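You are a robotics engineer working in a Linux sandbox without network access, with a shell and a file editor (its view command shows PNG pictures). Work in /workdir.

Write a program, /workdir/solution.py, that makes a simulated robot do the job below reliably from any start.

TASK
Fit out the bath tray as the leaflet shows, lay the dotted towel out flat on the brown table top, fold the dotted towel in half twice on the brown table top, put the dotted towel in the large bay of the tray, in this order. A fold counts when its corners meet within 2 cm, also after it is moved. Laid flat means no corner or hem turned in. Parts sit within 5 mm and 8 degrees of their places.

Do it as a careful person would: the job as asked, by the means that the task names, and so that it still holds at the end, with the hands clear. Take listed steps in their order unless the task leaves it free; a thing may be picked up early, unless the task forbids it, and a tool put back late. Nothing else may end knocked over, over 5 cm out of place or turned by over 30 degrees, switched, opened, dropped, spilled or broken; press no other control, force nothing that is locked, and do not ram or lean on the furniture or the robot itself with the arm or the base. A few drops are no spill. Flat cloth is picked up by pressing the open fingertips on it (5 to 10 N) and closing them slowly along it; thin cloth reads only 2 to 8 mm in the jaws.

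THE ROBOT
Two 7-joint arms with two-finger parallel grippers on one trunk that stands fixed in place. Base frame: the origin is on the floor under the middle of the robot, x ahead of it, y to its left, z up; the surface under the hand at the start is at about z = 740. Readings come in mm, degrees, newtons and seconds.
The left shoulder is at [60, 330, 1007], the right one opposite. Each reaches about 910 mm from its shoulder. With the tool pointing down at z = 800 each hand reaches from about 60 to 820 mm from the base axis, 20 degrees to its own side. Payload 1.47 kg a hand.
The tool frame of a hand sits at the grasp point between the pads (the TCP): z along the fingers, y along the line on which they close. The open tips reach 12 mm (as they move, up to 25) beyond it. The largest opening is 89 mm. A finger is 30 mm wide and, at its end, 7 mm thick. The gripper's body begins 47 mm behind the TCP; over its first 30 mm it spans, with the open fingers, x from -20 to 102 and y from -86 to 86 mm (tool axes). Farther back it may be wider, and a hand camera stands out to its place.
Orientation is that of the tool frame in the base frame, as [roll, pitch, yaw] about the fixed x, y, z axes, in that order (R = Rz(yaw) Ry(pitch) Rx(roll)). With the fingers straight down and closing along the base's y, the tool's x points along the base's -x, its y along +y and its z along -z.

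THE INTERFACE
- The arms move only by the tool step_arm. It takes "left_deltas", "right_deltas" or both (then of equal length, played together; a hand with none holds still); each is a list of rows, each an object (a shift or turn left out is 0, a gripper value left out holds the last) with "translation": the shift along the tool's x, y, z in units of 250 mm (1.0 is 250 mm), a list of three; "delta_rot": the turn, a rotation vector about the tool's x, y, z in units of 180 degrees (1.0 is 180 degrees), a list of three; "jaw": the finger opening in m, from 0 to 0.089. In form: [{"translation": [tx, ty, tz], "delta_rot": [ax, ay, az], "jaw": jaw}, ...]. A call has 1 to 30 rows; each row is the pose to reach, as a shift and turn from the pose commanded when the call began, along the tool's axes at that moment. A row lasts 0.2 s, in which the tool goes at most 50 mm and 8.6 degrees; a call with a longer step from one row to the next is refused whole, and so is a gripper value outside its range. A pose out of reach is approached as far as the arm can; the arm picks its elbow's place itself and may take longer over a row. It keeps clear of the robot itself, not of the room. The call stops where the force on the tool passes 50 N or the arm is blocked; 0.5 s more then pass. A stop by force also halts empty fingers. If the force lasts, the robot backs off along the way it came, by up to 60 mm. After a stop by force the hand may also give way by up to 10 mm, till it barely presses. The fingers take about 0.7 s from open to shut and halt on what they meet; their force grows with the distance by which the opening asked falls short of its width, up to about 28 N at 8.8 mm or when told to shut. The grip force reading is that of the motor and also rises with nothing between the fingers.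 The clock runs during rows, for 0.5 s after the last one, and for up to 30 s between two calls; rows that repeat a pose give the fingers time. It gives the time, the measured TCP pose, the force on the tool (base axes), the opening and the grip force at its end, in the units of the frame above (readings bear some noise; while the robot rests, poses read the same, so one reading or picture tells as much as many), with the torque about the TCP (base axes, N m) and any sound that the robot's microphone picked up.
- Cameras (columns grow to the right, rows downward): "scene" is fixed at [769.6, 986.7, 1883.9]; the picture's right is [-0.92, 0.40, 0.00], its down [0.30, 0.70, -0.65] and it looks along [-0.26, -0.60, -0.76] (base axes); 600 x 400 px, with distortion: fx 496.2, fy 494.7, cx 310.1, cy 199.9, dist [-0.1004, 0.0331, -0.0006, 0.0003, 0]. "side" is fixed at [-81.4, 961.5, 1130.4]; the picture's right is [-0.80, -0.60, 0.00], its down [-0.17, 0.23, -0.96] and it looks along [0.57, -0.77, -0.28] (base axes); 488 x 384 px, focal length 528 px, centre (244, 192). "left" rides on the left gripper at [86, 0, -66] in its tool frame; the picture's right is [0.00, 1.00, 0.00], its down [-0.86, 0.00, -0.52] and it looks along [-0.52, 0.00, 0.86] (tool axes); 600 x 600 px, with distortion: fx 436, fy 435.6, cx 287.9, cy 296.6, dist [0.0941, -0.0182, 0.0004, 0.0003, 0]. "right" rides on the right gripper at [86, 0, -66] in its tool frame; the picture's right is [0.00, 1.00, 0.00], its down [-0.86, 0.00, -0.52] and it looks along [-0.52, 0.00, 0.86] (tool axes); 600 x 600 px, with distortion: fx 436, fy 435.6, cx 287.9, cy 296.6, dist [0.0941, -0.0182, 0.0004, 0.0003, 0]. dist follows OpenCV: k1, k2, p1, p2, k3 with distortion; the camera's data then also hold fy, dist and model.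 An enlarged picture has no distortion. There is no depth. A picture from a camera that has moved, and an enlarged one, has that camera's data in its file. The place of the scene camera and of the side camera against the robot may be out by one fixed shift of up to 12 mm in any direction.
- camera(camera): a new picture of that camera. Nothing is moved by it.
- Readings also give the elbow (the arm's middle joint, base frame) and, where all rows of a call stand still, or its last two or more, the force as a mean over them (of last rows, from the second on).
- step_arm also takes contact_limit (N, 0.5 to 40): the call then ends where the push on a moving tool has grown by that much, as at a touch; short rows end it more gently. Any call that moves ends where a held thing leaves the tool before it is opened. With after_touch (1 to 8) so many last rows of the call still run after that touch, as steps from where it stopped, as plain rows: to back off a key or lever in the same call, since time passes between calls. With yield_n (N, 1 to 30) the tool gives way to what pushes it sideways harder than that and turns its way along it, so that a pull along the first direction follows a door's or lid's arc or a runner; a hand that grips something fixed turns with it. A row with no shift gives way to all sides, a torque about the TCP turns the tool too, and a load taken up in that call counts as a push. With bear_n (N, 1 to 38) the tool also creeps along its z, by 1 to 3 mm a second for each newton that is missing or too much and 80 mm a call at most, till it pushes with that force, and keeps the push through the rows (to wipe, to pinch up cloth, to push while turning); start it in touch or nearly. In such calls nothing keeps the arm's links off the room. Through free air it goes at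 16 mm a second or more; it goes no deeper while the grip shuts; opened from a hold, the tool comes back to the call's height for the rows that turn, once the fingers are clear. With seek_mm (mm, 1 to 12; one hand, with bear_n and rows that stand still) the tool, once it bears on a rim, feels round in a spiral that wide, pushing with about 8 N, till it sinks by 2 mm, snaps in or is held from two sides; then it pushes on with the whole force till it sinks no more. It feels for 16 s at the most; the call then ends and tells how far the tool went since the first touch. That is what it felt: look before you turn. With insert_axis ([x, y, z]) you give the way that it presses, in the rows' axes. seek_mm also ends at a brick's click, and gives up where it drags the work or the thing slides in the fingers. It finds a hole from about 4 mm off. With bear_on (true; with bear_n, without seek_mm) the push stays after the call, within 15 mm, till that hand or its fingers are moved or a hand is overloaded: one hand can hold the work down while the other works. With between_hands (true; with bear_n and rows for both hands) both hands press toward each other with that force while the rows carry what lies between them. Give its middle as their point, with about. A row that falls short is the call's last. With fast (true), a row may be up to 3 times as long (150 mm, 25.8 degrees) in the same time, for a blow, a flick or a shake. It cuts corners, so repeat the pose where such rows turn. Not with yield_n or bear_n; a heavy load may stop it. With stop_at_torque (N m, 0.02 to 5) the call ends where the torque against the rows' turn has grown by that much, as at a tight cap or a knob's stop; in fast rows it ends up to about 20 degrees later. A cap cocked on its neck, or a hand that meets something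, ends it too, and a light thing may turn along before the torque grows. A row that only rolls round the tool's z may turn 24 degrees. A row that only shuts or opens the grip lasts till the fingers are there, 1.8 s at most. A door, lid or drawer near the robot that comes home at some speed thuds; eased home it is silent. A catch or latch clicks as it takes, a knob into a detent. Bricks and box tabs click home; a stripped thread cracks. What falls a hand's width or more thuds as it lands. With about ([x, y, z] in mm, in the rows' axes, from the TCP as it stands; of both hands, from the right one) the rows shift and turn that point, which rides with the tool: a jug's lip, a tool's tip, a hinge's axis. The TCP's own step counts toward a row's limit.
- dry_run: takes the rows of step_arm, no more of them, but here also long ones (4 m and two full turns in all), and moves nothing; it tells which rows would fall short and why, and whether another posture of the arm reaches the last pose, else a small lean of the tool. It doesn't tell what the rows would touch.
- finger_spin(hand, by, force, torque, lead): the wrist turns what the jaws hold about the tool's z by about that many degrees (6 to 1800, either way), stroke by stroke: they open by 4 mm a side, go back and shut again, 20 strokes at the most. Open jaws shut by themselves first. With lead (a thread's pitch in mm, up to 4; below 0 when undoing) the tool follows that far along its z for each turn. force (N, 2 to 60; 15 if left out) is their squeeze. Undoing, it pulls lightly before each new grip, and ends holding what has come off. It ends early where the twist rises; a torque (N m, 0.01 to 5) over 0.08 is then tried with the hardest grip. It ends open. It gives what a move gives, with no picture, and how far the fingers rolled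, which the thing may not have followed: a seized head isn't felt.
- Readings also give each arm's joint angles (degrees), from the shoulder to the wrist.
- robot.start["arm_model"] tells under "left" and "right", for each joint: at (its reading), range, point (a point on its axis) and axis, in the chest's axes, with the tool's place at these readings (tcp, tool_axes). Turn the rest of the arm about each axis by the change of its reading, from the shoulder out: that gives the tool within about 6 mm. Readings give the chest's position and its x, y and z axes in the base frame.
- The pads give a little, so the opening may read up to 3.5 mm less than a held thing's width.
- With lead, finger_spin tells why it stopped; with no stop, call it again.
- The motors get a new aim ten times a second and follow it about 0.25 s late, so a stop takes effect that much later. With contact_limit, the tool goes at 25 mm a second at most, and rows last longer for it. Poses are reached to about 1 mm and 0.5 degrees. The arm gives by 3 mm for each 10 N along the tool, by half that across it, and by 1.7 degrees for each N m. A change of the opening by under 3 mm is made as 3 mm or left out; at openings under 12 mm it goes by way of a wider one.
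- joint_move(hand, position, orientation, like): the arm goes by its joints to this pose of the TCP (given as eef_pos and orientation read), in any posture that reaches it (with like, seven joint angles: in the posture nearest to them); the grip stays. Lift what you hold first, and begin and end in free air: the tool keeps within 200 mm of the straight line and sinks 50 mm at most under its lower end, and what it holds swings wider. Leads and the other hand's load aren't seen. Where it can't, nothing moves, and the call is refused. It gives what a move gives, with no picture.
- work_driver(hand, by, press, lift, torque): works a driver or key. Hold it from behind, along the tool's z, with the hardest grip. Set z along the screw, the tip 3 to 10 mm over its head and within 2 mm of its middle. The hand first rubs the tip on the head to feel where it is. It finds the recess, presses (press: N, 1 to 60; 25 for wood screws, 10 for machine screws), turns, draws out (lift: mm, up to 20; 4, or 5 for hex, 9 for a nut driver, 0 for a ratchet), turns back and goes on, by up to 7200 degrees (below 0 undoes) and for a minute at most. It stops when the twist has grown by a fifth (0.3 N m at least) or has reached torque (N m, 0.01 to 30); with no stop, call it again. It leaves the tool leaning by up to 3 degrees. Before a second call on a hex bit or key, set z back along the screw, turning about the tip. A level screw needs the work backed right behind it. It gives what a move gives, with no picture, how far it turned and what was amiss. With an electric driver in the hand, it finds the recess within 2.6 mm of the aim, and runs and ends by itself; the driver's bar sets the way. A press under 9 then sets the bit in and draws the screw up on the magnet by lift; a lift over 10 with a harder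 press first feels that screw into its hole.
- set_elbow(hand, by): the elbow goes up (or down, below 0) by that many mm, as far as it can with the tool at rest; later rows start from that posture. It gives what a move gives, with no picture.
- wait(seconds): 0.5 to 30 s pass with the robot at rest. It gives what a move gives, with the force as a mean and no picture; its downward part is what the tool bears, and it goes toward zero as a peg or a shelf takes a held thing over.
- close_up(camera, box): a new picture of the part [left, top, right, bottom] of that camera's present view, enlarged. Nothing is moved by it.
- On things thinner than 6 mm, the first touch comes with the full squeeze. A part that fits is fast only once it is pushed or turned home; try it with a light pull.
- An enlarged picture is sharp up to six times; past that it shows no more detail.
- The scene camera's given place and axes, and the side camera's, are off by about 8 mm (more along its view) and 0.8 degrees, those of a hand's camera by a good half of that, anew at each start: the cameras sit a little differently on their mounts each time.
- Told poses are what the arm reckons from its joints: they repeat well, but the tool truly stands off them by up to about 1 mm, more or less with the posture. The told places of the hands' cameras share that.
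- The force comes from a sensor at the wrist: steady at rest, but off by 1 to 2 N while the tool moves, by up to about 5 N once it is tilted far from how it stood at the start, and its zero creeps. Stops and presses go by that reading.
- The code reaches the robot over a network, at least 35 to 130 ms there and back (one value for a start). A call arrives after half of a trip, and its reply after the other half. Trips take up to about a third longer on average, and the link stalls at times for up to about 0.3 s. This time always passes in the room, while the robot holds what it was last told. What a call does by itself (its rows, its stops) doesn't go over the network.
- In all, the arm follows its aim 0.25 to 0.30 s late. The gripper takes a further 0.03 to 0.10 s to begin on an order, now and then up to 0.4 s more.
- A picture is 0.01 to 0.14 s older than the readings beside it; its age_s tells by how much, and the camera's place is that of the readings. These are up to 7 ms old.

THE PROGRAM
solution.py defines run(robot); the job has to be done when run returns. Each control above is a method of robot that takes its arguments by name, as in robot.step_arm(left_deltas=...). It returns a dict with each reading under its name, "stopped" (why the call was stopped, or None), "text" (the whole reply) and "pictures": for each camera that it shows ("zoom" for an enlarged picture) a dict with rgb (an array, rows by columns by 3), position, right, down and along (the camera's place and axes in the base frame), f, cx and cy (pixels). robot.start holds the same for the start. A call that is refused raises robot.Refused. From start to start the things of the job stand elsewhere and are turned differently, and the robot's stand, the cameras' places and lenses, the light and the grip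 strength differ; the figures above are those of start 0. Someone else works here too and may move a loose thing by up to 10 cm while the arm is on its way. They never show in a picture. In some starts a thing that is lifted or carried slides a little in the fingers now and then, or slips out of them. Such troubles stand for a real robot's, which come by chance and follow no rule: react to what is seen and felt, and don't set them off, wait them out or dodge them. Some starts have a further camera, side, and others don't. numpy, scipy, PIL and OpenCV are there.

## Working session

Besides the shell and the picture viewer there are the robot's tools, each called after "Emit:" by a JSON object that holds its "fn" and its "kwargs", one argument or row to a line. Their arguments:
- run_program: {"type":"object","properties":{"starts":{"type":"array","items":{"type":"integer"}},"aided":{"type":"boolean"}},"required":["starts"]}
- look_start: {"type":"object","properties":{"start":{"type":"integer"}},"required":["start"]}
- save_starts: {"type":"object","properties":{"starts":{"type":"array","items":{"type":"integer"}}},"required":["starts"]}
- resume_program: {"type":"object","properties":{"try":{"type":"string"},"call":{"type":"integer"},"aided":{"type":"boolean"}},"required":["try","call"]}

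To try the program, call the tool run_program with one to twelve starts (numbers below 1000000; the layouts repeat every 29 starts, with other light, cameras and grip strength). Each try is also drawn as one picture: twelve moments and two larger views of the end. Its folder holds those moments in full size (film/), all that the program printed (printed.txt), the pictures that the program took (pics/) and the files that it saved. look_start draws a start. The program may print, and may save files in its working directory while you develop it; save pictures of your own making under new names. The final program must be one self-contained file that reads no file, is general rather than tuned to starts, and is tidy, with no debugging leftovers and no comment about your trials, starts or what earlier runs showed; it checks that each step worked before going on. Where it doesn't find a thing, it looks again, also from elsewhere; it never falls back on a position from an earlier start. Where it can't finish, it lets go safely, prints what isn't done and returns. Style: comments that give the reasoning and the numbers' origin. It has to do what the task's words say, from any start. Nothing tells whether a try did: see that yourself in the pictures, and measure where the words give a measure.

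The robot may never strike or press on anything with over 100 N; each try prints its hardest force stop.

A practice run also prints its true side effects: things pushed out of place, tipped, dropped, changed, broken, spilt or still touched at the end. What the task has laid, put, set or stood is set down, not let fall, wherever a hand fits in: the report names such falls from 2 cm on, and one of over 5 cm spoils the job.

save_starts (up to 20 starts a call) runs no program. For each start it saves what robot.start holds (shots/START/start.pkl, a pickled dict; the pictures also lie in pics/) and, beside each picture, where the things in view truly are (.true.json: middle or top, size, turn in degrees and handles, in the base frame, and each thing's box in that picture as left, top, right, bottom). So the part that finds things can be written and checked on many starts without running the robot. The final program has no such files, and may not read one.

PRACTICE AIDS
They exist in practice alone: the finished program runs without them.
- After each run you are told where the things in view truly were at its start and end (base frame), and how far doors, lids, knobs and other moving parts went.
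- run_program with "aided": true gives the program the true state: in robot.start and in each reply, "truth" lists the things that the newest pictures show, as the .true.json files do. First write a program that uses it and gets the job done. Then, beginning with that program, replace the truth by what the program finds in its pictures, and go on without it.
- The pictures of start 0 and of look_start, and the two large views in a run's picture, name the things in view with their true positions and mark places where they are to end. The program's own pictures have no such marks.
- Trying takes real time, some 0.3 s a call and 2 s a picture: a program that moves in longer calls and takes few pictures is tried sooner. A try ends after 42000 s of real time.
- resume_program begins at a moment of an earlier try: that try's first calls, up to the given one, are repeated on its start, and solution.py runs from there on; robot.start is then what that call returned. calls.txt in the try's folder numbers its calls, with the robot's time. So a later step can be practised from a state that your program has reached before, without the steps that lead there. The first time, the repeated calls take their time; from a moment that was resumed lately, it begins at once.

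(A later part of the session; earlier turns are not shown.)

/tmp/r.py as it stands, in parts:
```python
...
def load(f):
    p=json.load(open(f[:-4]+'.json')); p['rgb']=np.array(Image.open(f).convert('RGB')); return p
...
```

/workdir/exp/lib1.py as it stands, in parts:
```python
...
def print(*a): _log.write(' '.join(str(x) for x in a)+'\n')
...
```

View /tmp/v/a.png

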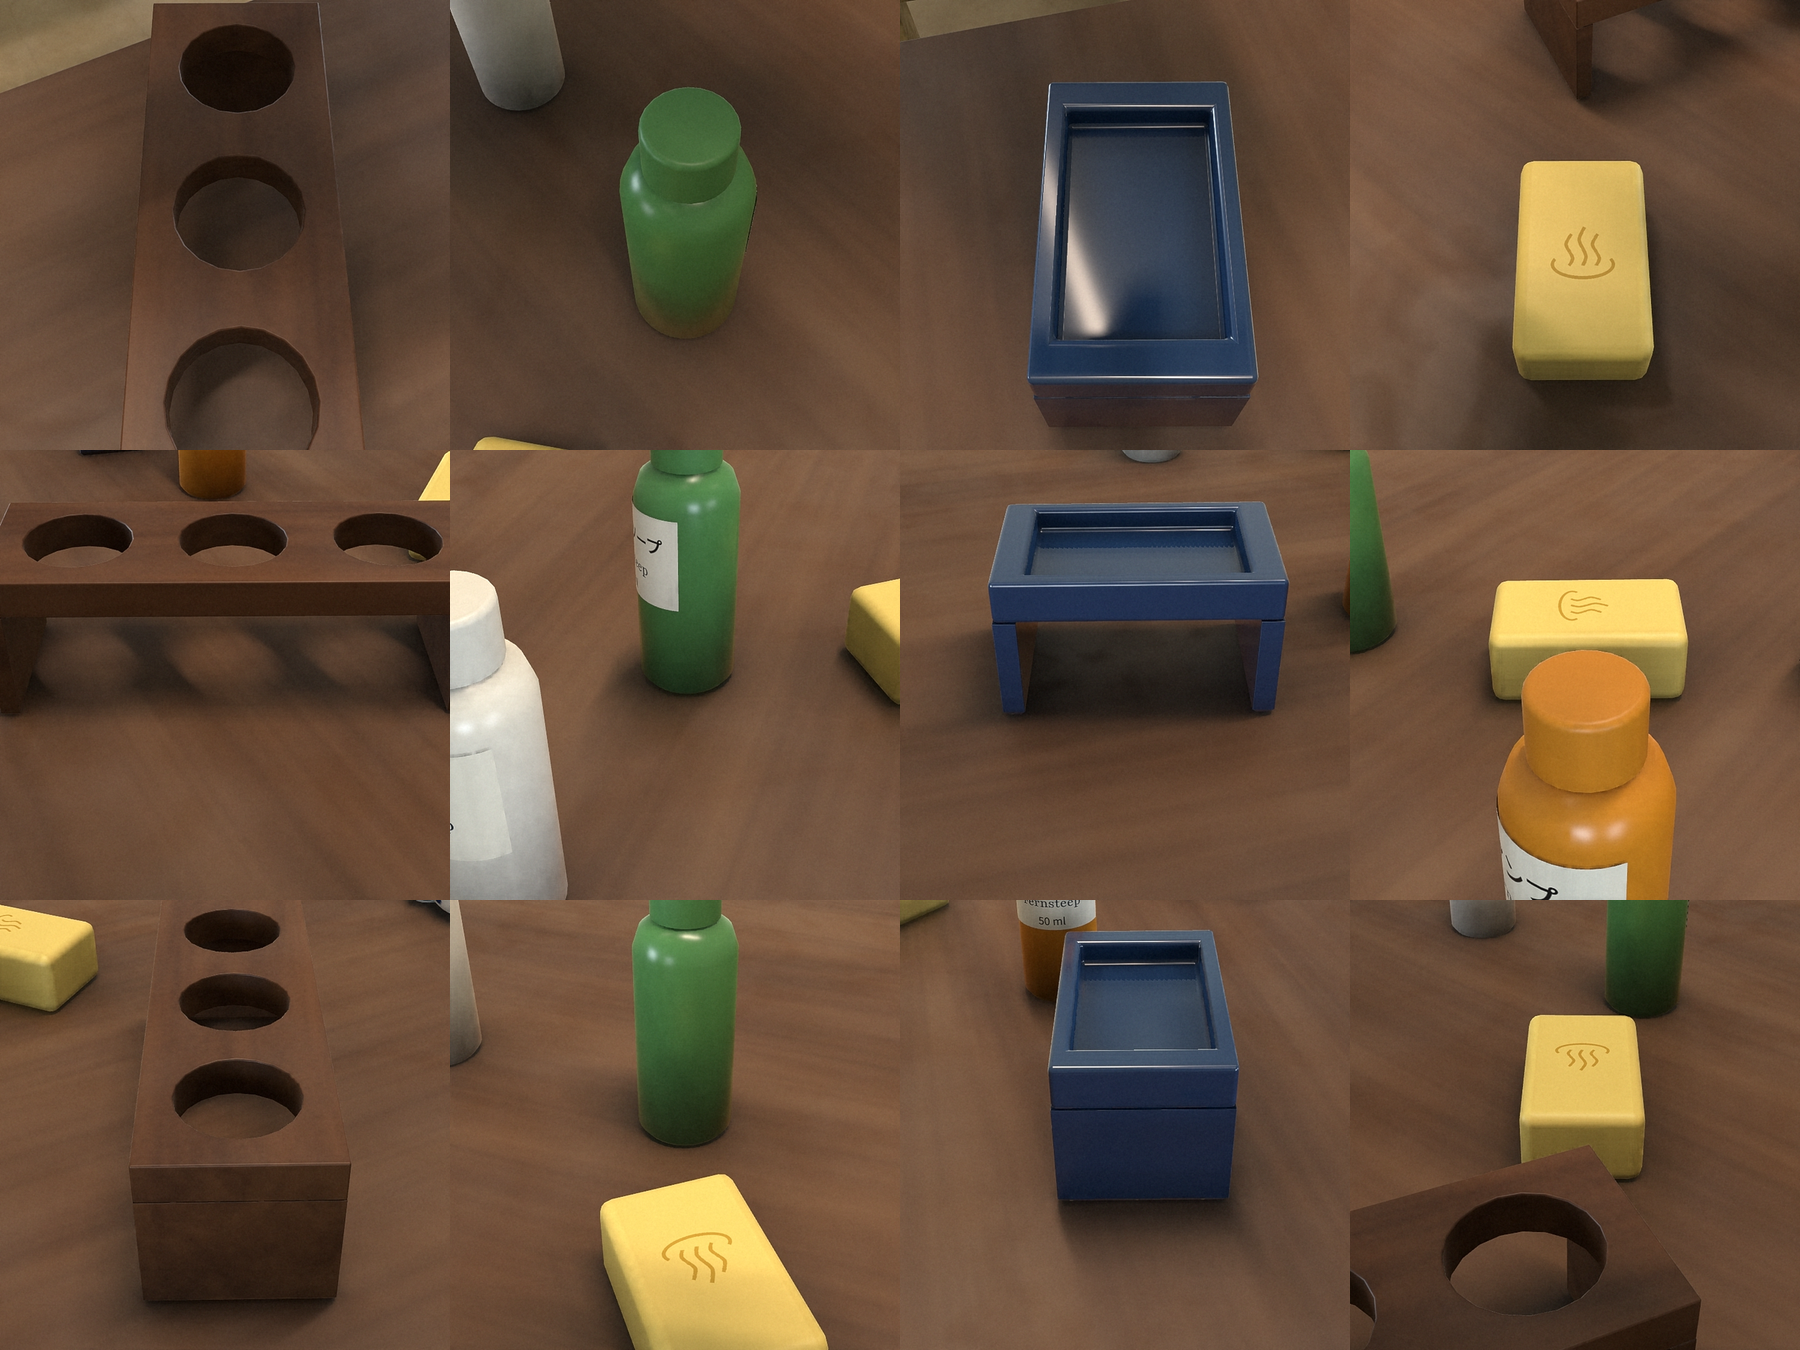

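```bash
cd /workdir; python3 - <<'E'
import pickle,numpy as np
from PIL import Image
rows=[]
for st in (14,20,17,2):
    S=pickle.load(open(f'runs/006_start{st}/shots.pkl','rb'))
    rows.append(np.hstack([np.array(Image.fromarray(s['pic']['rgb']).resize((300,300),Image.LANCZOS)) for s in S[:5]+S[6:7]]))
Image.fromarray(np.vstack(rows)).save('/tmp/v/a.png')
E
grep -A1 -E "survey|tray" runs/006_start17/log.txt | grep -E "left|right" | cut -c1-170
```

```text
    left [461.8, 330.1, 1128.6, 180.1, 19.9, 0.2] F [0.2, 0.0, -0.2] w 88.8 g 0.2 q [-33.0, -33.7, 23.7, 124.4, 17.7, 67.7, -14.5]
    right [461.3, -330.0, 1128.4, -180.2, 20.1, 0.2] F [-0.2, 0.4, -0.3] w 88.8 g 0.0 q [32.4, -33.9, -23.3, 124.7, -17.5, 67.4, 14.7]
    left [690.8, 419.3, 1103.5, 179.8, 25.9, -0.4] F [0.2, 0.0, -0.2] w 88.8 g 0.0 q [-34.1, 13.2, 28.4, 89.3, -3.0, 53.4, -6.7]
    right [681.6, -199.8, 1098.8, -179.6, 31.7, -0.0] F [-0.1, 0.4, -0.6] w 88.8 g 0.1 q [35.7, 8.6, -23.7, 97.9, -5.1, 43.3, 15.5]
    left [653.2, 161.9, 1101.6, 179.8, 26.1, 0.0] F [0.0, -0.1, 0.1] w 88.8 g 0.0 q [-13.4, 9.7, 34.8, 94.0, -17.5, 54.3, 26.9]
    right [565.9, -417.2, 1055.9, -180.1, 22.2, -0.1] F [-0.5, 0.1, -0.3] w 88.8 g 0.3 q [28.6, -12.2, -36.9, 120.2, -5.3, 47.6, -6.3]
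    right [614.3, -247.9, 900.9, -180.1, 0.1, 0.2] F [0.0, 0.0, 0.2] w 88.8 g 0.1 q [32.0, 22.8, -27.2, 101.2, 12.1, 58.8, 0.4]
    right [505.2, -244.5, 899.1, -179.7, -0.1, -0.0] F [0.0, 0.1, -0.1] w 88.8 g 0.2 q [38.3, 2.0, -27.6, 126.7, 1.2, 51.6, 9.6]
    right [575.9, -260.6, 899.8, -90.3, -0.1, -0.1] F [-0.2, 0.1, 0.1] w 88.8 g 0.1 q [29.5, 14.7, -23.5, 111.3, 6.9, 55.5, -86.9]
    right [593.4, -259.0, 899.7, -15.0, 0.0, -0.3] F [-0.1, -0.3, -0.2] w 88.8 g 0.1 q [18.8, 17.0, -12.3, 107.1, 4.0, 56.3, -160.1]
```

View /tmp/v/a.png

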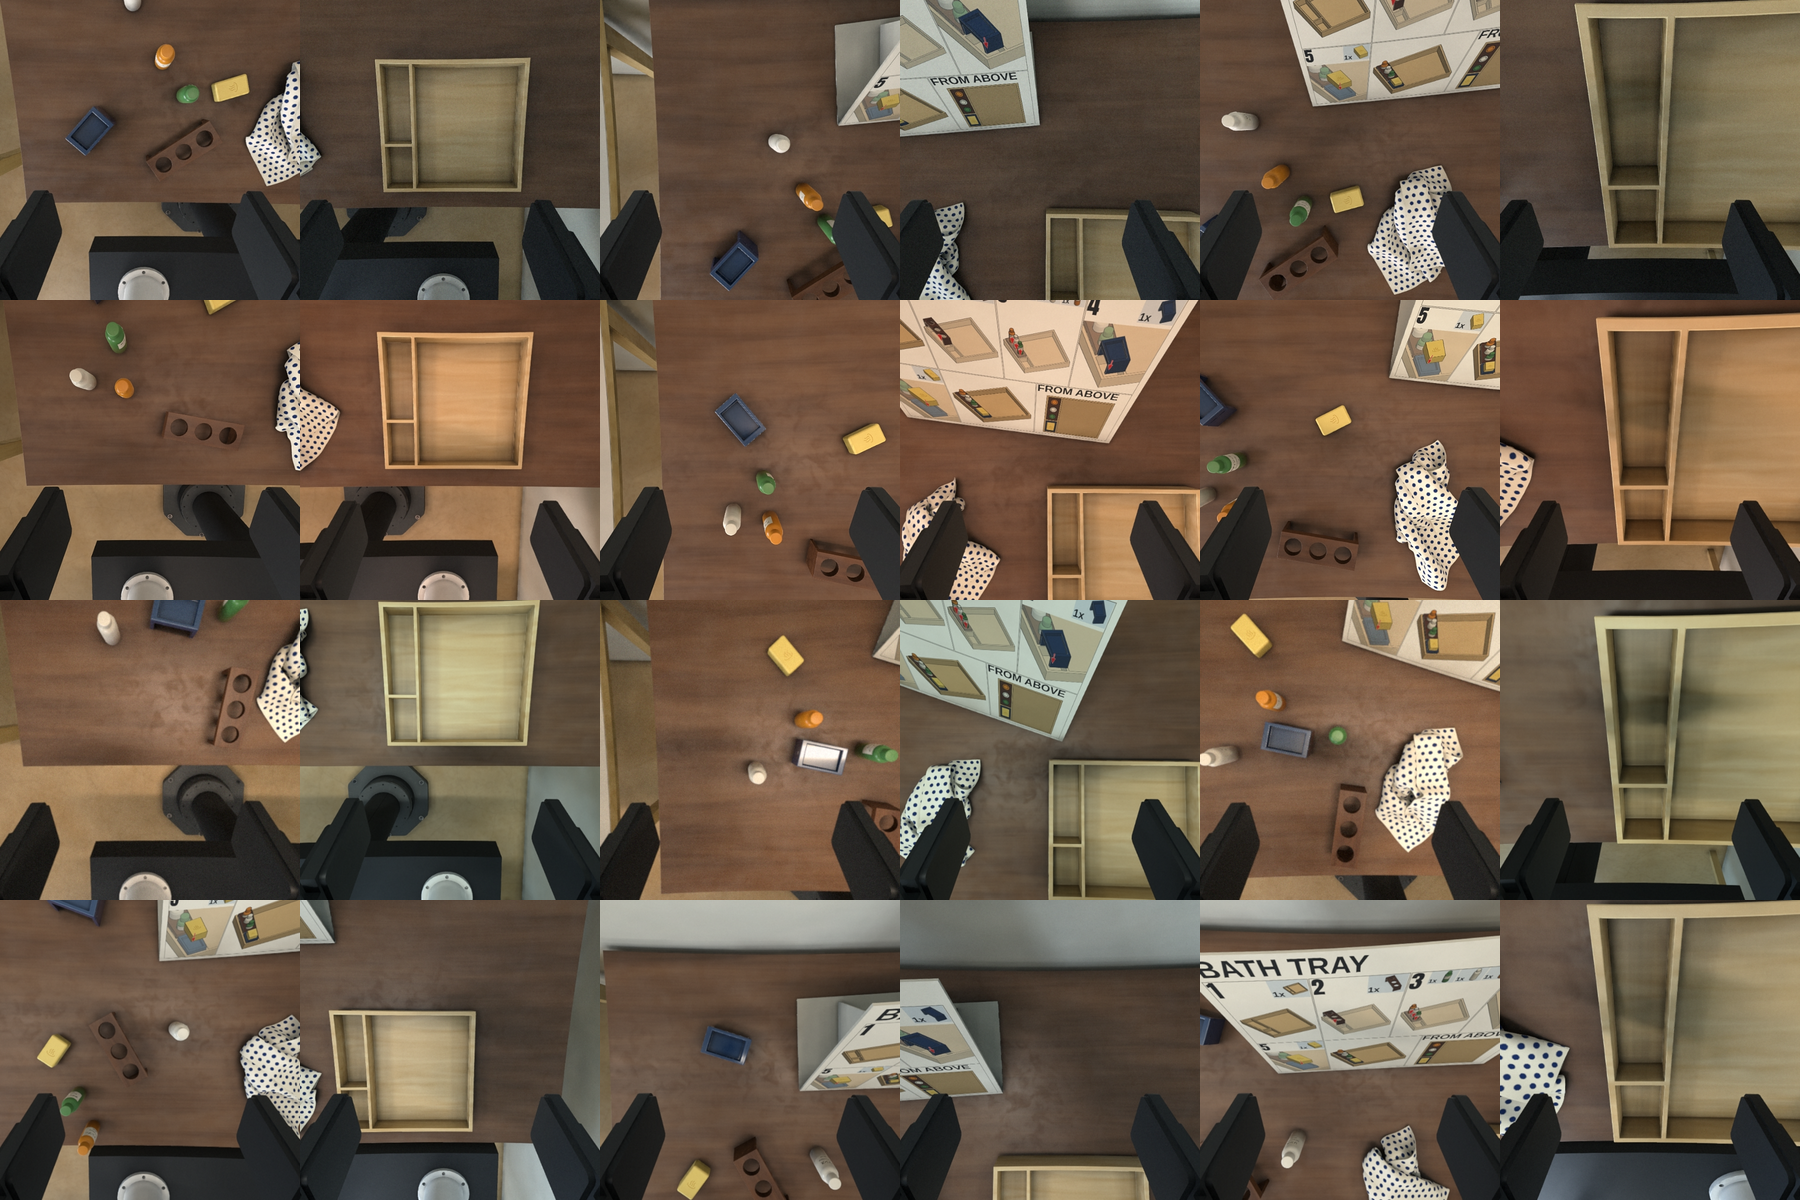

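```bash
cd /workdir; cat > /tmp/r.py <<'E'
import json,numpy as np,cv2,sys,pickle
from PIL import Image
def project(p,X):
    c=(X-np.array(p['position']))@np.array([p['right'],p['down'],p['along']]).T
    x,y=c[...,0]/c[...,2],c[...,1]/c[...,2]; k=p.get('dist',[0]*5); r=x*x+y*y; d=1+k[0]*r+k[1]*r*r
    return np.stack([p['f']*(x*d+2*k[2]*x*y+k[3]*(r+2*x*x))+p['cx'],p.get('fy',p['f'])*(y*d+k[2]*(r+2*y*y)+2*k[3]*x*y)+p['cy']],-1)
S=pickle.load(open('runs/006_start26/shots.pkl','rb'))
from scipy.signal import find_peaks
def prof(i,c,yaw,z,axis,rng,band,tag):
    p=S[i]['pic']; a=np.radians(yaw); ex=np.array([np.cos(a),np.sin(a),0]); ey=np.array([-np.sin(a),np.cos(a),0])
    if axis: ex,ey=ey,ex
    t=np.arange(*rng,.1); b=np.linspace(*band,15)
    X=np.array([*c,z])+t[:,None,None]*ex+b[None,:,None]*ey
    uv=project(p,X).astype(np.float32)-.5
    v=np.log(8+cv2.remap(p['rgb'].astype(np.float32),uv[...,0],uv[...,1],cv2.INTER_CUBIC,borderMode=cv2.BORDER_REPLICATE).mean(1).clip(0))
    g=np.linalg.norm(v[6:]-v[:-6],axis=1); k,_=find_peaks(g,prominence=.07)
    print(tag,[(round(float(t[j+3]),1),round(float(g[j]*np.sign((v[j+6]-v[j]).sum())),2)) for j in k])
for i in (6,12,15):
    prof(i,(475,-350),0,782,0,(-145,145),(95,120),f'tray x {i}')
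    prof(i,(475,-350),0,782,1,(60,155),(20,70),f'tray y {i}')
prof(18,(401,242),-117,790,1,(-90,90),(-1,1),'stand long')
prof(19,(401,242),-117,790,0,(-40,40),(-1,1),'stand short')
prof(35,(450,474),-14,790,1,(-55,55),(-9,9),'dish long')
prof(35,(450,474),-14,790,0,(-40,40),(-9,9),'dish short')
prof(39,(536,279),129,766,1,(-45,45),(-12,-10),'soap long')
prof(39,(536,279),129,766,0,(-30,30),(-25,-15),'soap short')
prof(31,(619,313),0,830,0,(-30,30),(-1,1),'cap')
ims=[S[i]['pic']['rgb'] for i in (10,14)]
fs=['runs/006_start26/pics/000_side.png']
side=np.array(Image.open(fs[0]).convert('RGB').crop((120,0,320,200)).resize((600,600),Image.LANCZOS))
Image.fromarray(np.hstack(ims+[side])).save('/tmp/v/a.png')
E
python3 /tmp/r.py
```

```text
tray x 6 [(-135.8, 0.39), (-126.8, -0.4), (-87.7, -0.14), (-86.1, 0.49), (-36.7, 0.36), (-30.6, -0.46), (-5.9, -0.16), (-4.4, 0.53), (123.2, 0.74), (131.5, -2.42), (132.2, 0.62)]
tray y 6 [(72.8, 0.64), (78.9, -0.21), (81.3, -0.16), (82.9, -0.21), (126.6, -0.14), (129.1, 0.64), (134.4, 0.34), (141.2, 0.14), (142.3, -1.01)]
tray x 12 [(-124.5, -0.13), (-105.3, -0.14), (-104.0, 0.5), (-33.7, 0.87), (-27.7, -0.45), (-23.1, -0.59), (-22.2, 0.38), (14.7, 0.08), (104.3, 0.18), (105.4, -0.8), (106.4, 0.1), (126.0, 0.4), (134.1, -0.25)]
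tray y 12 [(73.3, 0.19), (79.2, -0.25), (94.1, -0.17), (95.3, 0.54), (96.3, -0.11), (134.5, 0.5), (142.5, -0.44), (148.9, -0.65)]
tray x 15 [(-38.7, -0.44), (-38.0, 0.24), (-33.4, 0.55), (-27.4, -0.6), (93.9, 0.12), (95.4, -0.6), (126.1, 0.32), (134.6, -0.57)]
tray y 15 [(75.4, 0.35), (81.5, -0.14), (86.4, -0.35), (131.7, -0.25), (132.5, 0.5), (136.9, 0.31), (144.9, -1.05)]
stand long [(-77.9, -0.65), (-76.9, 0.15), (-67.8, -0.8), (-65.1, -0.14), (-64.2, 0.11), (-60.2, -0.14), (-58.0, 0.17), (-56.6, -0.42), (-54.8, 0.19), (-53.7, -0.13), (-52.8, 0.19), (-51.1, -0.12), (-48.5, 0.12), (-47.4, -0.19), (-45.1, -0.15), (-44.0, 0.24), (-40.3, -0.11), (-37.0, -0.16), (-36.2, 0.18), (-35.5, -0.14), (-34.0, -0.18), (-32.9, 1.7), (-19.3, -0.1), (-17.0, -0.77), (-16.0, 0.16), (-15.1, -0.2), (-13.8, -0.12), (-13.1, 0.24), (-12.3, -0.13), (-11.0, 0.11), (-9.7, 0.42), (-6.2, 0.1), (-3.3, 0.09), (1.7, 0.09), (5.0, -0.09), (5.7, 0.1), (8.4, 0.09), (12.3, -0.12), (17.9, 0.87), (18.6, -0.18), (25.8, 0.09), (33.8, -1.07), (35.8, -0.1), (36.8, 0.18), (37.7, 0.15), (38.9, -0.1), (39.7, 0.17), (41.9, 0.1), (45.8, 0.23), (68.8, 0.66), (78.6, -1.1), (79.2, 0.43), (79.7, -0.3), (81.0, 0.34), (83.2, 0.1), (85.7, 0.08)]
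stand short [(-29.4, 0.23), (-28.8, -0.3), (-27.3, -0.1), (-20.2, -0.51), (-19.2, -0.47), (-18.1, -0.22), (-16.9, 0.54), (-13.5, 0.1), (-4.3, -0.11), (-2.2, -0.1), (0.1, -0.13), (0.6, 0.11), (2.4, -0.16), (5.4, -0.09), (9.1, 0.1), (10.0, 0.08), (13.3, -0.46), (14.9, 0.41), (15.8, 0.61), (24.7, -0.25), (25.3, 0.4), (25.7, -0.14), (38.2, 0.08)]
dish long [(-50.3, 0.34), (-49.6, -0.28), (-46.5, 0.44), (-45.5, 2.2), (-44.9, -2.28), (-44.3, -0.26), (-38.0, 0.49), (-37.4, -0.32), (-36.7, 0.68), (-36.1, -1.32), (-35.6, 0.53), (23.8, -0.4), (25.4, -0.25), (26.9, 2.53), (27.6, -2.0), (28.7, -1.24), (31.6, 0.17), (32.3, -0.17), (33.2, 0.91), (34.8, 2.29), (35.3, -1.91), (36.1, -0.49), (43.8, 1.11), (44.3, -1.1)]
dish short [(-24.5, 1.41), (-23.6, 0.97), (-23.0, 0.12), (-19.9, -2.16), (-18.7, -0.86), (-17.7, 1.05), (-16.4, 1.79), (-15.8, -0.17), (21.5, 0.91), (22.1, -0.68), (22.4, 0.85), (22.9, -1.61), (23.4, 0.59), (24.6, 1.8), (25.2, -0.91), (25.6, 0.58), (26.1, -0.78), (26.5, 0.19), (29.6, 1.04), (30.2, -1.13)]
soap long [(-42.2, -0.16), (-41.0, -0.21), (-39.2, -0.58), (-38.6, 1.34), (-37.3, 0.12), (-33.5, 0.38), (-31.7, 0.2), (31.2, 0.31), (31.8, -1.94), (32.4, 0.42)]
soap short [(-17.7, -0.29), (-17.2, 1.13), (-16.7, -0.29), (-13.7, 0.09), (21.0, -0.14), (21.8, -3.04), (22.4, 0.89), (22.9, 0.19)]
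cap [(-28.7, 0.08), (-26.2, 0.09), (-16.4, 0.32), (-9.2, 0.46), (-8.5, -0.31), (1.1, -0.07), (12.1, 0.3), (12.5, -0.94), (14.1, 0.08), (24.7, 0.09)]
```

View /tmp/v/a.png

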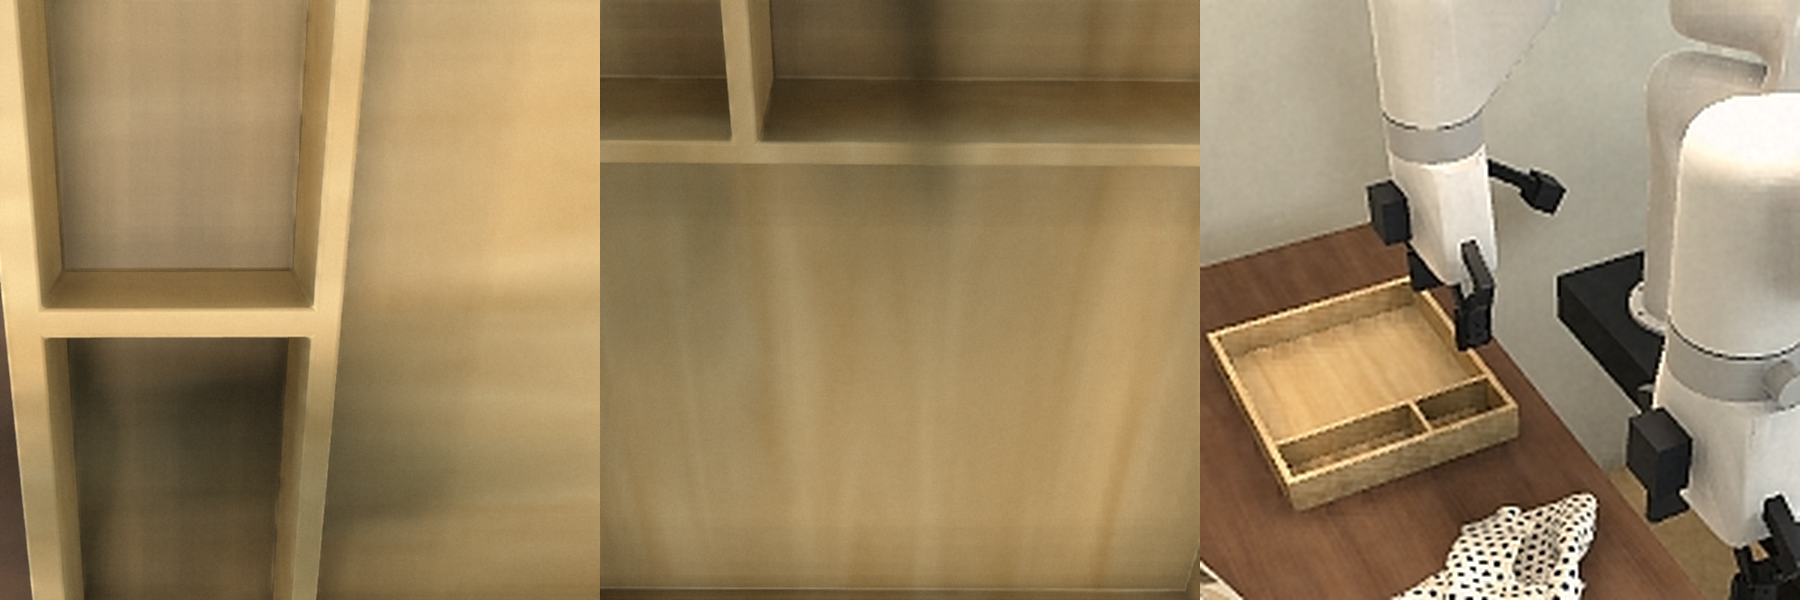

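```bash
cd /workdir
cat > /tmp/c.py <<'E'
exec(open('/tmp/r.py').read().split('S=pickle')[0])
import glob,collections
D=collections.defaultdict(list)
for f in sorted(glob.glob('runs/006_start*/shots.pkl')):
    S=pickle.load(open(f,'rb')); th={}
    for s in S:
        for t in s['truth'] or []: th[t['name']]=t
    T=th['brown table top']['top']
    for s in S:
        if s['tag'][-1]=='z' or 'side' in s['tag']: continue
        p=s['pic']; im=np.log(cv2.GaussianBlur(p['rgb'].astype(np.float32),(0,0),1.5)+8)
        def samp(X):
            X=np.array(X,float).reshape(-1,3); c=(X-p['position'])@np.array([p['right'],p['down'],p['along']]).T
            uv=project(p,X); ok=(uv[:,0]>0)&(uv[:,0]<599)&(uv[:,1]>0)&(uv[:,1]<360)&(c[:,2]>np.hypot(c[:,0],c[:,1])); return im[uv[ok,1].astype(int),uv[ok,0].astype(int)]
        v=samp([[T[0]+x,T[1]+y,740] for x in range(-340,340,15) for y in range(-150,640,15) if y>300 or x<-30])
        if len(v)<60: continue
        ref=np.median(v,0); D['table'].append([ref[0]-ref[1],ref[2]-ref[1],ref[1]])
        for n,t in th.items():
            if 'centre' not in t or 'shirt' in n: continue
            c=t['centre']; z=t.get('foot_top_z',[0,c[2]])[1]
            if n=='leaflet': z=830; c=[c[0]-50,c[1]]
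            r=30 if n in('leaflet','dotted towel') else 3
            v=samp([[c[0]+a,c[1]+b,z] for a in np.linspace(-r,r,5) for b in np.linspace(-r,r,5)])
            if len(v)>20: v=np.median(v,0)-ref; D[n].append([v[0]-v[1],v[2]-v[1],v[1]])
for n,v in D.items():
    q=np.percentile(v,[0,5,50,95,100],axis=0).T.round(2); print(f'{n:26s}',len(v),'R-G',q[0],'B-G',q[1],'G',q[2])
E
python3 /tmp/c.py
```

```text
table                      164 R-G [0.04 0.18 0.25 0.31 0.4 ] B-G [-0.32 -0.27 -0.2  -0.13 -0.04] G [4.21 4.28 4.52 4.74 5.  ]
bottle stand               28 R-G [-0.09 -0.04 -0.    0.03  0.04] B-G [-0.03 -0.02  0.    0.05  0.12] G [-0.85 -0.69 -0.4  -0.12  0.03]
small body wash bottle     31 R-G [-0.63 -0.61 -0.51 -0.05  0.03] B-G [-0.4  -0.29 -0.19 -0.04  0.01] G [-0.4  -0.1   0.46  0.63  0.66]
yuzu soap                  37 R-G [-0.2  -0.16 -0.1  -0.07 -0.05] B-G [-0.42 -0.4  -0.36 -0.26 -0.23] G [0.53 0.64 0.78 0.9  0.97]
cypress bath tray          51 R-G [-0.16 -0.15 -0.09 -0.06 -0.05] B-G [-0.19 -0.14 -0.08 -0.05 -0.03] G [0.24 0.4  0.58 0.71 0.76]
blue soap dish             34 R-G [-0.56 -0.46 -0.39 -0.28 -0.22] B-G [0.18 0.29 0.39 0.46 0.54] G [-0.59 -0.33 -0.05  0.4   1.04]
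small shampoo bottle       26 R-G [0.01 0.04 0.15 0.19 0.2 ] B-G [-0.7  -0.65 -0.53 -0.1  -0.05] G [0.11 0.12 0.42 0.54 0.59]
small conditioner bottle   32 R-G [-0.24 -0.24 -0.21 -0.1   0.12] B-G [-0.82  0.06  0.12  0.16  0.18] G [0.09 0.46 0.87 0.99 1.05]
leaflet                    7 R-G [-0.17 -0.14 -0.05 -0.03 -0.03] B-G [-0.17 -0.17 -0.15  0.01  0.07] G [0.37 0.38 0.53 0.64 0.66]
dotted towel               3 R-G [-0.23 -0.23 -0.22 -0.22 -0.22] B-G [0.12 0.12 0.18 0.18 0.18] G [0.76 0.76 0.76 0.84 0.85]
```

```bash
cd /workdir; ls -la; cat exp/lib0.py; cat exp/lib1.py
```

```text
total 52
drwxr-xr-x  9 agent agent  4096 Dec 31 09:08 .
drwxr-xr-x 22 root  root   4096 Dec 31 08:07 ..
drwxr-xr-x  2 agent agent  4096 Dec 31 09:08 exp
drwxr-xr-x  2 agent agent  4096 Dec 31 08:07 pics
drwxr-xr-x 26 agent agent  4096 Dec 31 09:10 runs
drwxr-xr-x 36 agent agent  4096 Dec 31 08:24 shots
-rw-r--r--  1 agent agent 10799 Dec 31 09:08 solution.py
drwxr-xr-x  2 agent agent  4096 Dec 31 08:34 src
drwxr-xr-x  3 agent agent  4096 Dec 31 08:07 start0
drwxr-xr-x  2 agent agent  4096 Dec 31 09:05 tools
import numpy as np, time, os
from scipy.spatial.transform import Rotation as Rot
TABLE=740.0
DOWN=np.diag([-1.0,1.0,-1.0])
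def orient(heading, lean=(0,0)):
    """heading: direction of the tool's -x; lean: degrees toward which the fingers point (base x,y)"""
    l=Rot.from_rotvec(np.radians([lean[1],-lean[0],0])).as_matrix()
    return l@Rot.from_euler('z',heading,degrees=True).as_matrix()@DOWN
def tip_len(w): return np.sqrt(55**2-(w/2-9)**2)-30
class Rig:
    def __init__(s,robot):
        s.robot=robot; s.state=robot.start; s.truth=robot.start.get('truth'); s.n=0
        if 'left_eef_pos' not in s.state: s.call('wait',seconds=0.5)
        s.t0=time.time()
    def call(s,name,**kw):
        r=getattr(s.robot,name)(**kw); s.n+=1
        if 'left_eef_pos' in r: s.state=r
        if r.get('truth'): s.truth=r['truth']
        if r.get('stopped'): print('  stopped:',r['stopped'])
        return r
    def thing(s,name):
        for t in s.truth:
            if name in t['name']: return t
    def pos(s,h): return np.array(s.state[h+'_eef_pos'])
    def rot(s,h): return Rot.from_euler('xyz',s.state[h+'_orientation'],degrees=True).as_matrix()
    def width(s,h): return s.state[h+'_gripper_width']
    def force(s,h): return np.array(s.state[h+'_contact_force'])
    def pose(s,h):
        R=s.rot(h); z=R[:,2]; a=np.degrees(np.arccos(np.clip(-z[2],-1,1))); n=np.hypot(z[0],z[1])
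        lean=z[:2]/n*a if n>1e-9 else np.zeros(2)
        M=orient(0,lean).T@R
        x=-(DOWN@M)[:,0]; hd=np.degrees(np.arctan2(x[1],x[0]))
        p=s.pos(h); sg=1 if h=='left' else -1
        b=np.degrees(np.arctan2(p[1]-sg*330,p[0]-60))
        want=b+sg*(s.state[h+'_joint angles'][6]+180)
        hd+=360*np.round((want-hd)/360)
        return np.array([*p,hd,*lean])
    def rows(s,h,poses,jaws):
        p0,R0=s.pos(h),s.rot(h); out=[]
        for q,j in zip(poses,jaws):
            row={'translation':[float(v) for v in R0.T@(q[:3]-p0)/250],'delta_rot':[float(v) for v in Rot.from_matrix(R0.T@orient(q[3],q[4:])).as_rotvec()/np.pi]}
            if j is not None: row['jaw']=float(j)/1000
            out.append(row)
        return out
    def play(s,paths,jaws=None,**kw):
        n=len(next(iter(paths.values()))); jaws=jaws or {}
        for i in range(0,n,30):
            a={h+'_deltas':s.rows(h,p[i:i+30],jaws.get(h,[None]*n)[i:i+30]) for h,p in paths.items()}
            r=s.call('step_arm',**a,**kw)
            if r['stopped']: break
        return r
    def move(s,step=40,turn=7.5,jaw=None,opts={},**goals):
        ways={}
        for h,g in goals.items():
            cur=s.pose(h); w=[cur]
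            for q in (g if np.ndim(g[0]) else [g]):
                c=w[-1].copy(); c[:len(q)]=q; w.append(c)
            ways[h]=w
        paths={h:[] for h in ways}
        for i in range(len(next(iter(ways.values())))-1):
            n=1
            for w in ways.values():
                d=w[i+1]-w[i]; n=max(n,int(np.ceil(np.linalg.norm(d[:3])/step)),int(np.ceil((abs(d[3])+np.linalg.norm(d[4:]))/turn)))
            for h,w in ways.items(): paths[h]+=[w[i]+(w[i+1]-w[i])*k/n for k in range(1,n+1)]
        jaws={h:[jaw]*len(p) for h,p in paths.items()}
        return s.play(paths,jaws,**opts)
    def jaw(s,hs,w,n=1):
        hs=[hs] if isinstance(hs,str) else hs
        a={h+'_deltas':[{'jaw':float(v)/1000} for v in np.linspace(min(s.width(h),89),w,n+1)[1:]] for h in hs}
        return s.call('step_arm',**a)
    def show(s,tag,*hs):
        print(f'[{s.n}] {tag} t={s.state["time_s"]} real={time.time()-s.t0:.0f}')
        for h in hs: print('   ',h,np.round(s.pose(h),1).tolist(),'F',s.force(h).tolist(),'w',s.width(h),'g',s.state[h+'_finger_force'],'q',s.state[h+'_joint angles'])
        t=s.thing('towel') if s.truth else None
        if t: print('    towel',t['own_corners'],t['lies_open'],t['top_z'], {k:v for k,v in t.items() if k not in ('own_corners','lies_open','top_z','name','box','corners','centre')})
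    def pinch(s,h,xy,heading,w=40,lean=(0,0),z=TABLE,force=7,above=60):
        zt=orient(heading,lean)[:,2]; tip=np.array([xy[0],xy[1],z]); p=tip-zt*tip_len(w)
        s.move(**{h:[*(p+[0,0,above]),heading,*lean]},jaw=w)
        s.move(**{h:[*(p+[0,0,12]),heading,*lean]})
        s.move(**{h:[*(p+[0,0,-6]),heading,*lean]},step=3,opts=dict(contact_limit=4))
        s.show('touch',h)
        s.call('step_arm',**{h+'_deltas':[{'jaw':w/1000}]*3+[{'jaw':float(v)/1000} for v in np.linspace(w,0,9)[1:]]+[{'jaw':0.0}]},bear_n=force)
        s.show('pinched',h)
import sys
START=int(os.getcwd().split('start')[-1].split('_')[0])
_log=open('log.txt','w',buffering=1)
def print(*a): _log.write(' '.join(str(x) for x in a)+'\n')
SG={'left':1,'right':-1}
def unit(v): v=np.asarray(v,float); return v/np.linalg.norm(v)
def ang(v): return np.degrees(np.arctan2(v[1],v[0]))
def bearing(h,p): return ang([p[0]-60,p[1]-SG[h]*330])
def valid(h,p,hd):
    b=bearing(h,p); u=(SG[h]*(hd-b))%360
    return b+SG[h]*u, min(u,360-u)
def choose(g,h,p,hd,also=()):
    best=None
    for k in (0,180):
        v,m=valid(h,p,hd+k)
        for q,d in also:
            u=SG[h]*(v+d-bearing(h,q)); m=min(m,u,360-u)
        c=abs(v-g.pose(h)[3])+20*max(0,15-m)
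        if best is None or c<best[0]: best=(c,v)
    return best[1]
def need_lean(h,p):
    d=np.array([p[0]-60,p[1]-SG[h]*330]); r=np.linalg.norm(d)
    return d/r*max(0,(r-700)/3.8)
def spin(g,**hd):
    n=max(int(np.ceil(abs(v-g.pose(h)[3])/22)) for h,v in hd.items())
    if n<3: return
    paths={}
    for h,v in hd.items():
        c=g.pose(h); paths[h]=[c+np.array([0,0,0,(v-c[3])*k/n,0,0]) for k in range(1,n+1)]
    a={h+'_deltas':[{'delta_rot':[0,0,float(((-(q[3]-g.pose(h)[3])+180)%360-180)/180)]} for q in p] for h,p in paths.items()}
    g.call('step_arm',**a)
def look(g,h,xy,z=1080,tag=''):
    hd=bearing(h,xy)+SG[h]*20
    if abs(g.pose(h)[3]-hd)>180: hd=bearing(h,xy)+SG[h]*340
    f=np.array([np.cos(np.radians(hd)),np.sin(np.radians(hd))])
    p=g.pose(h)
    if p[2]<900: g.move(**{h:[p[0],p[1],900]},step=48)
    spin(g,**{h:hd})
    g.move(**{h:[*(np.array(xy[:2])+f*20),z,hd,*(-f*8)]},jaw=89,step=48)
    g.call('camera',camera=h); g.show('look '+tag,h)
def corners(g): return np.array(g.thing('towel')['own_corners'])
def clear(g):
    T=np.array(g.thing('table')['top']); k=0
    things=[t for t in g.truth if any(n in t['name'] for n in ('bottle','soap'))]
    spots=[np.array([T[0]+dx,T[1]+dy]) for dy in (590,500,420) for dx in (-290,-200,-110,-20)]
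    occ={t['name']:np.array(t['centre'][:2]) for t in things}
    for t in sorted(things,key=lambda t:-t['size'][2]):
        c=t['centre']
        if c[1]-t['size'][1]/2>T[1]+380 or np.hypot(c[0]-60,c[1]-330)>715: continue
        sp=max((s for s in spots if np.hypot(s[0]-60,s[1]-330)<700),key=lambda s:min(110,min(np.linalg.norm(s-o) for n,o in occ.items() if n!=t['name']))+s[1]*.05)
        occ[t['name']]=sp
        hd=choose(g,'left',c,t['yaw']+90,[(sp,0)]); z=t['foot_top_z'][1]+2
        spin(g,left=hd)
        g.move(left=[[c[0],c[1],950,hd,0,0],[c[0],c[1],z]],jaw=t['size'][0]+20,step=48)
        g.jaw('left',0)
        g.move(left=[[c[0],c[1],950],[*sp,950],[*sp,z+2]],step=48)
        g.jaw('left',t['size'][0]+20)
        g.move(left=[*sp,950],step=48)
def pinch(g,spec,w=40,force=7,above=70):
    """spec: hand -> (xy, heading, lean)"""
    P={h:np.array([s[0][0],s[0][1],TABLE])-orient(s[1],s[2])[:,2]*tip_len(w)+[0,0,15*abs(orient(s[1],s[2])[2,0])+(w/2+7)*abs(orient(s[1],s[2])[2,1])] for h,s in spec.items()}
    spin(g,**{h:s[1] for h,s in spec.items()})
    g.move(**{h:[[*(P[h]+[0,0,above]),s[1],*s[2]],P[h]+[0,0,12]] for h,s in spec.items()},jaw=w,step=45)
    g.move(**{h:[*(P[h]+[0,0,3]),s[1],*s[2]] for h,s in spec.items()},step=6)
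    g.show('touch',*spec)
    js=[w,w]+list(np.arange(w-8,13,-8))+[0]
    g.call('step_arm',**{h+'_deltas':[{'jaw':float(v)/1000} for v in js] for h in spec},bear_n=force)
    g.show('pinched',*spec)
    for h in spec: g.call('camera',camera=h)
    return all(g.width(h)>0.8 for h in spec)
def release(g,hs,w=40,up=60,shift=None):
    g.jaw(hs,w)
    g.move(**{h:g.pos(h)+[*(shift[h] if shift else (0,0)),up] for h in hs},step=30)
def wrap(f):
    def run(robot):
        g=Rig(robot)
        try: f(g)
        except Exception:
            import traceback; print(traceback.format_exc()); sys.stdout.write('EXC\n')
    return run
```

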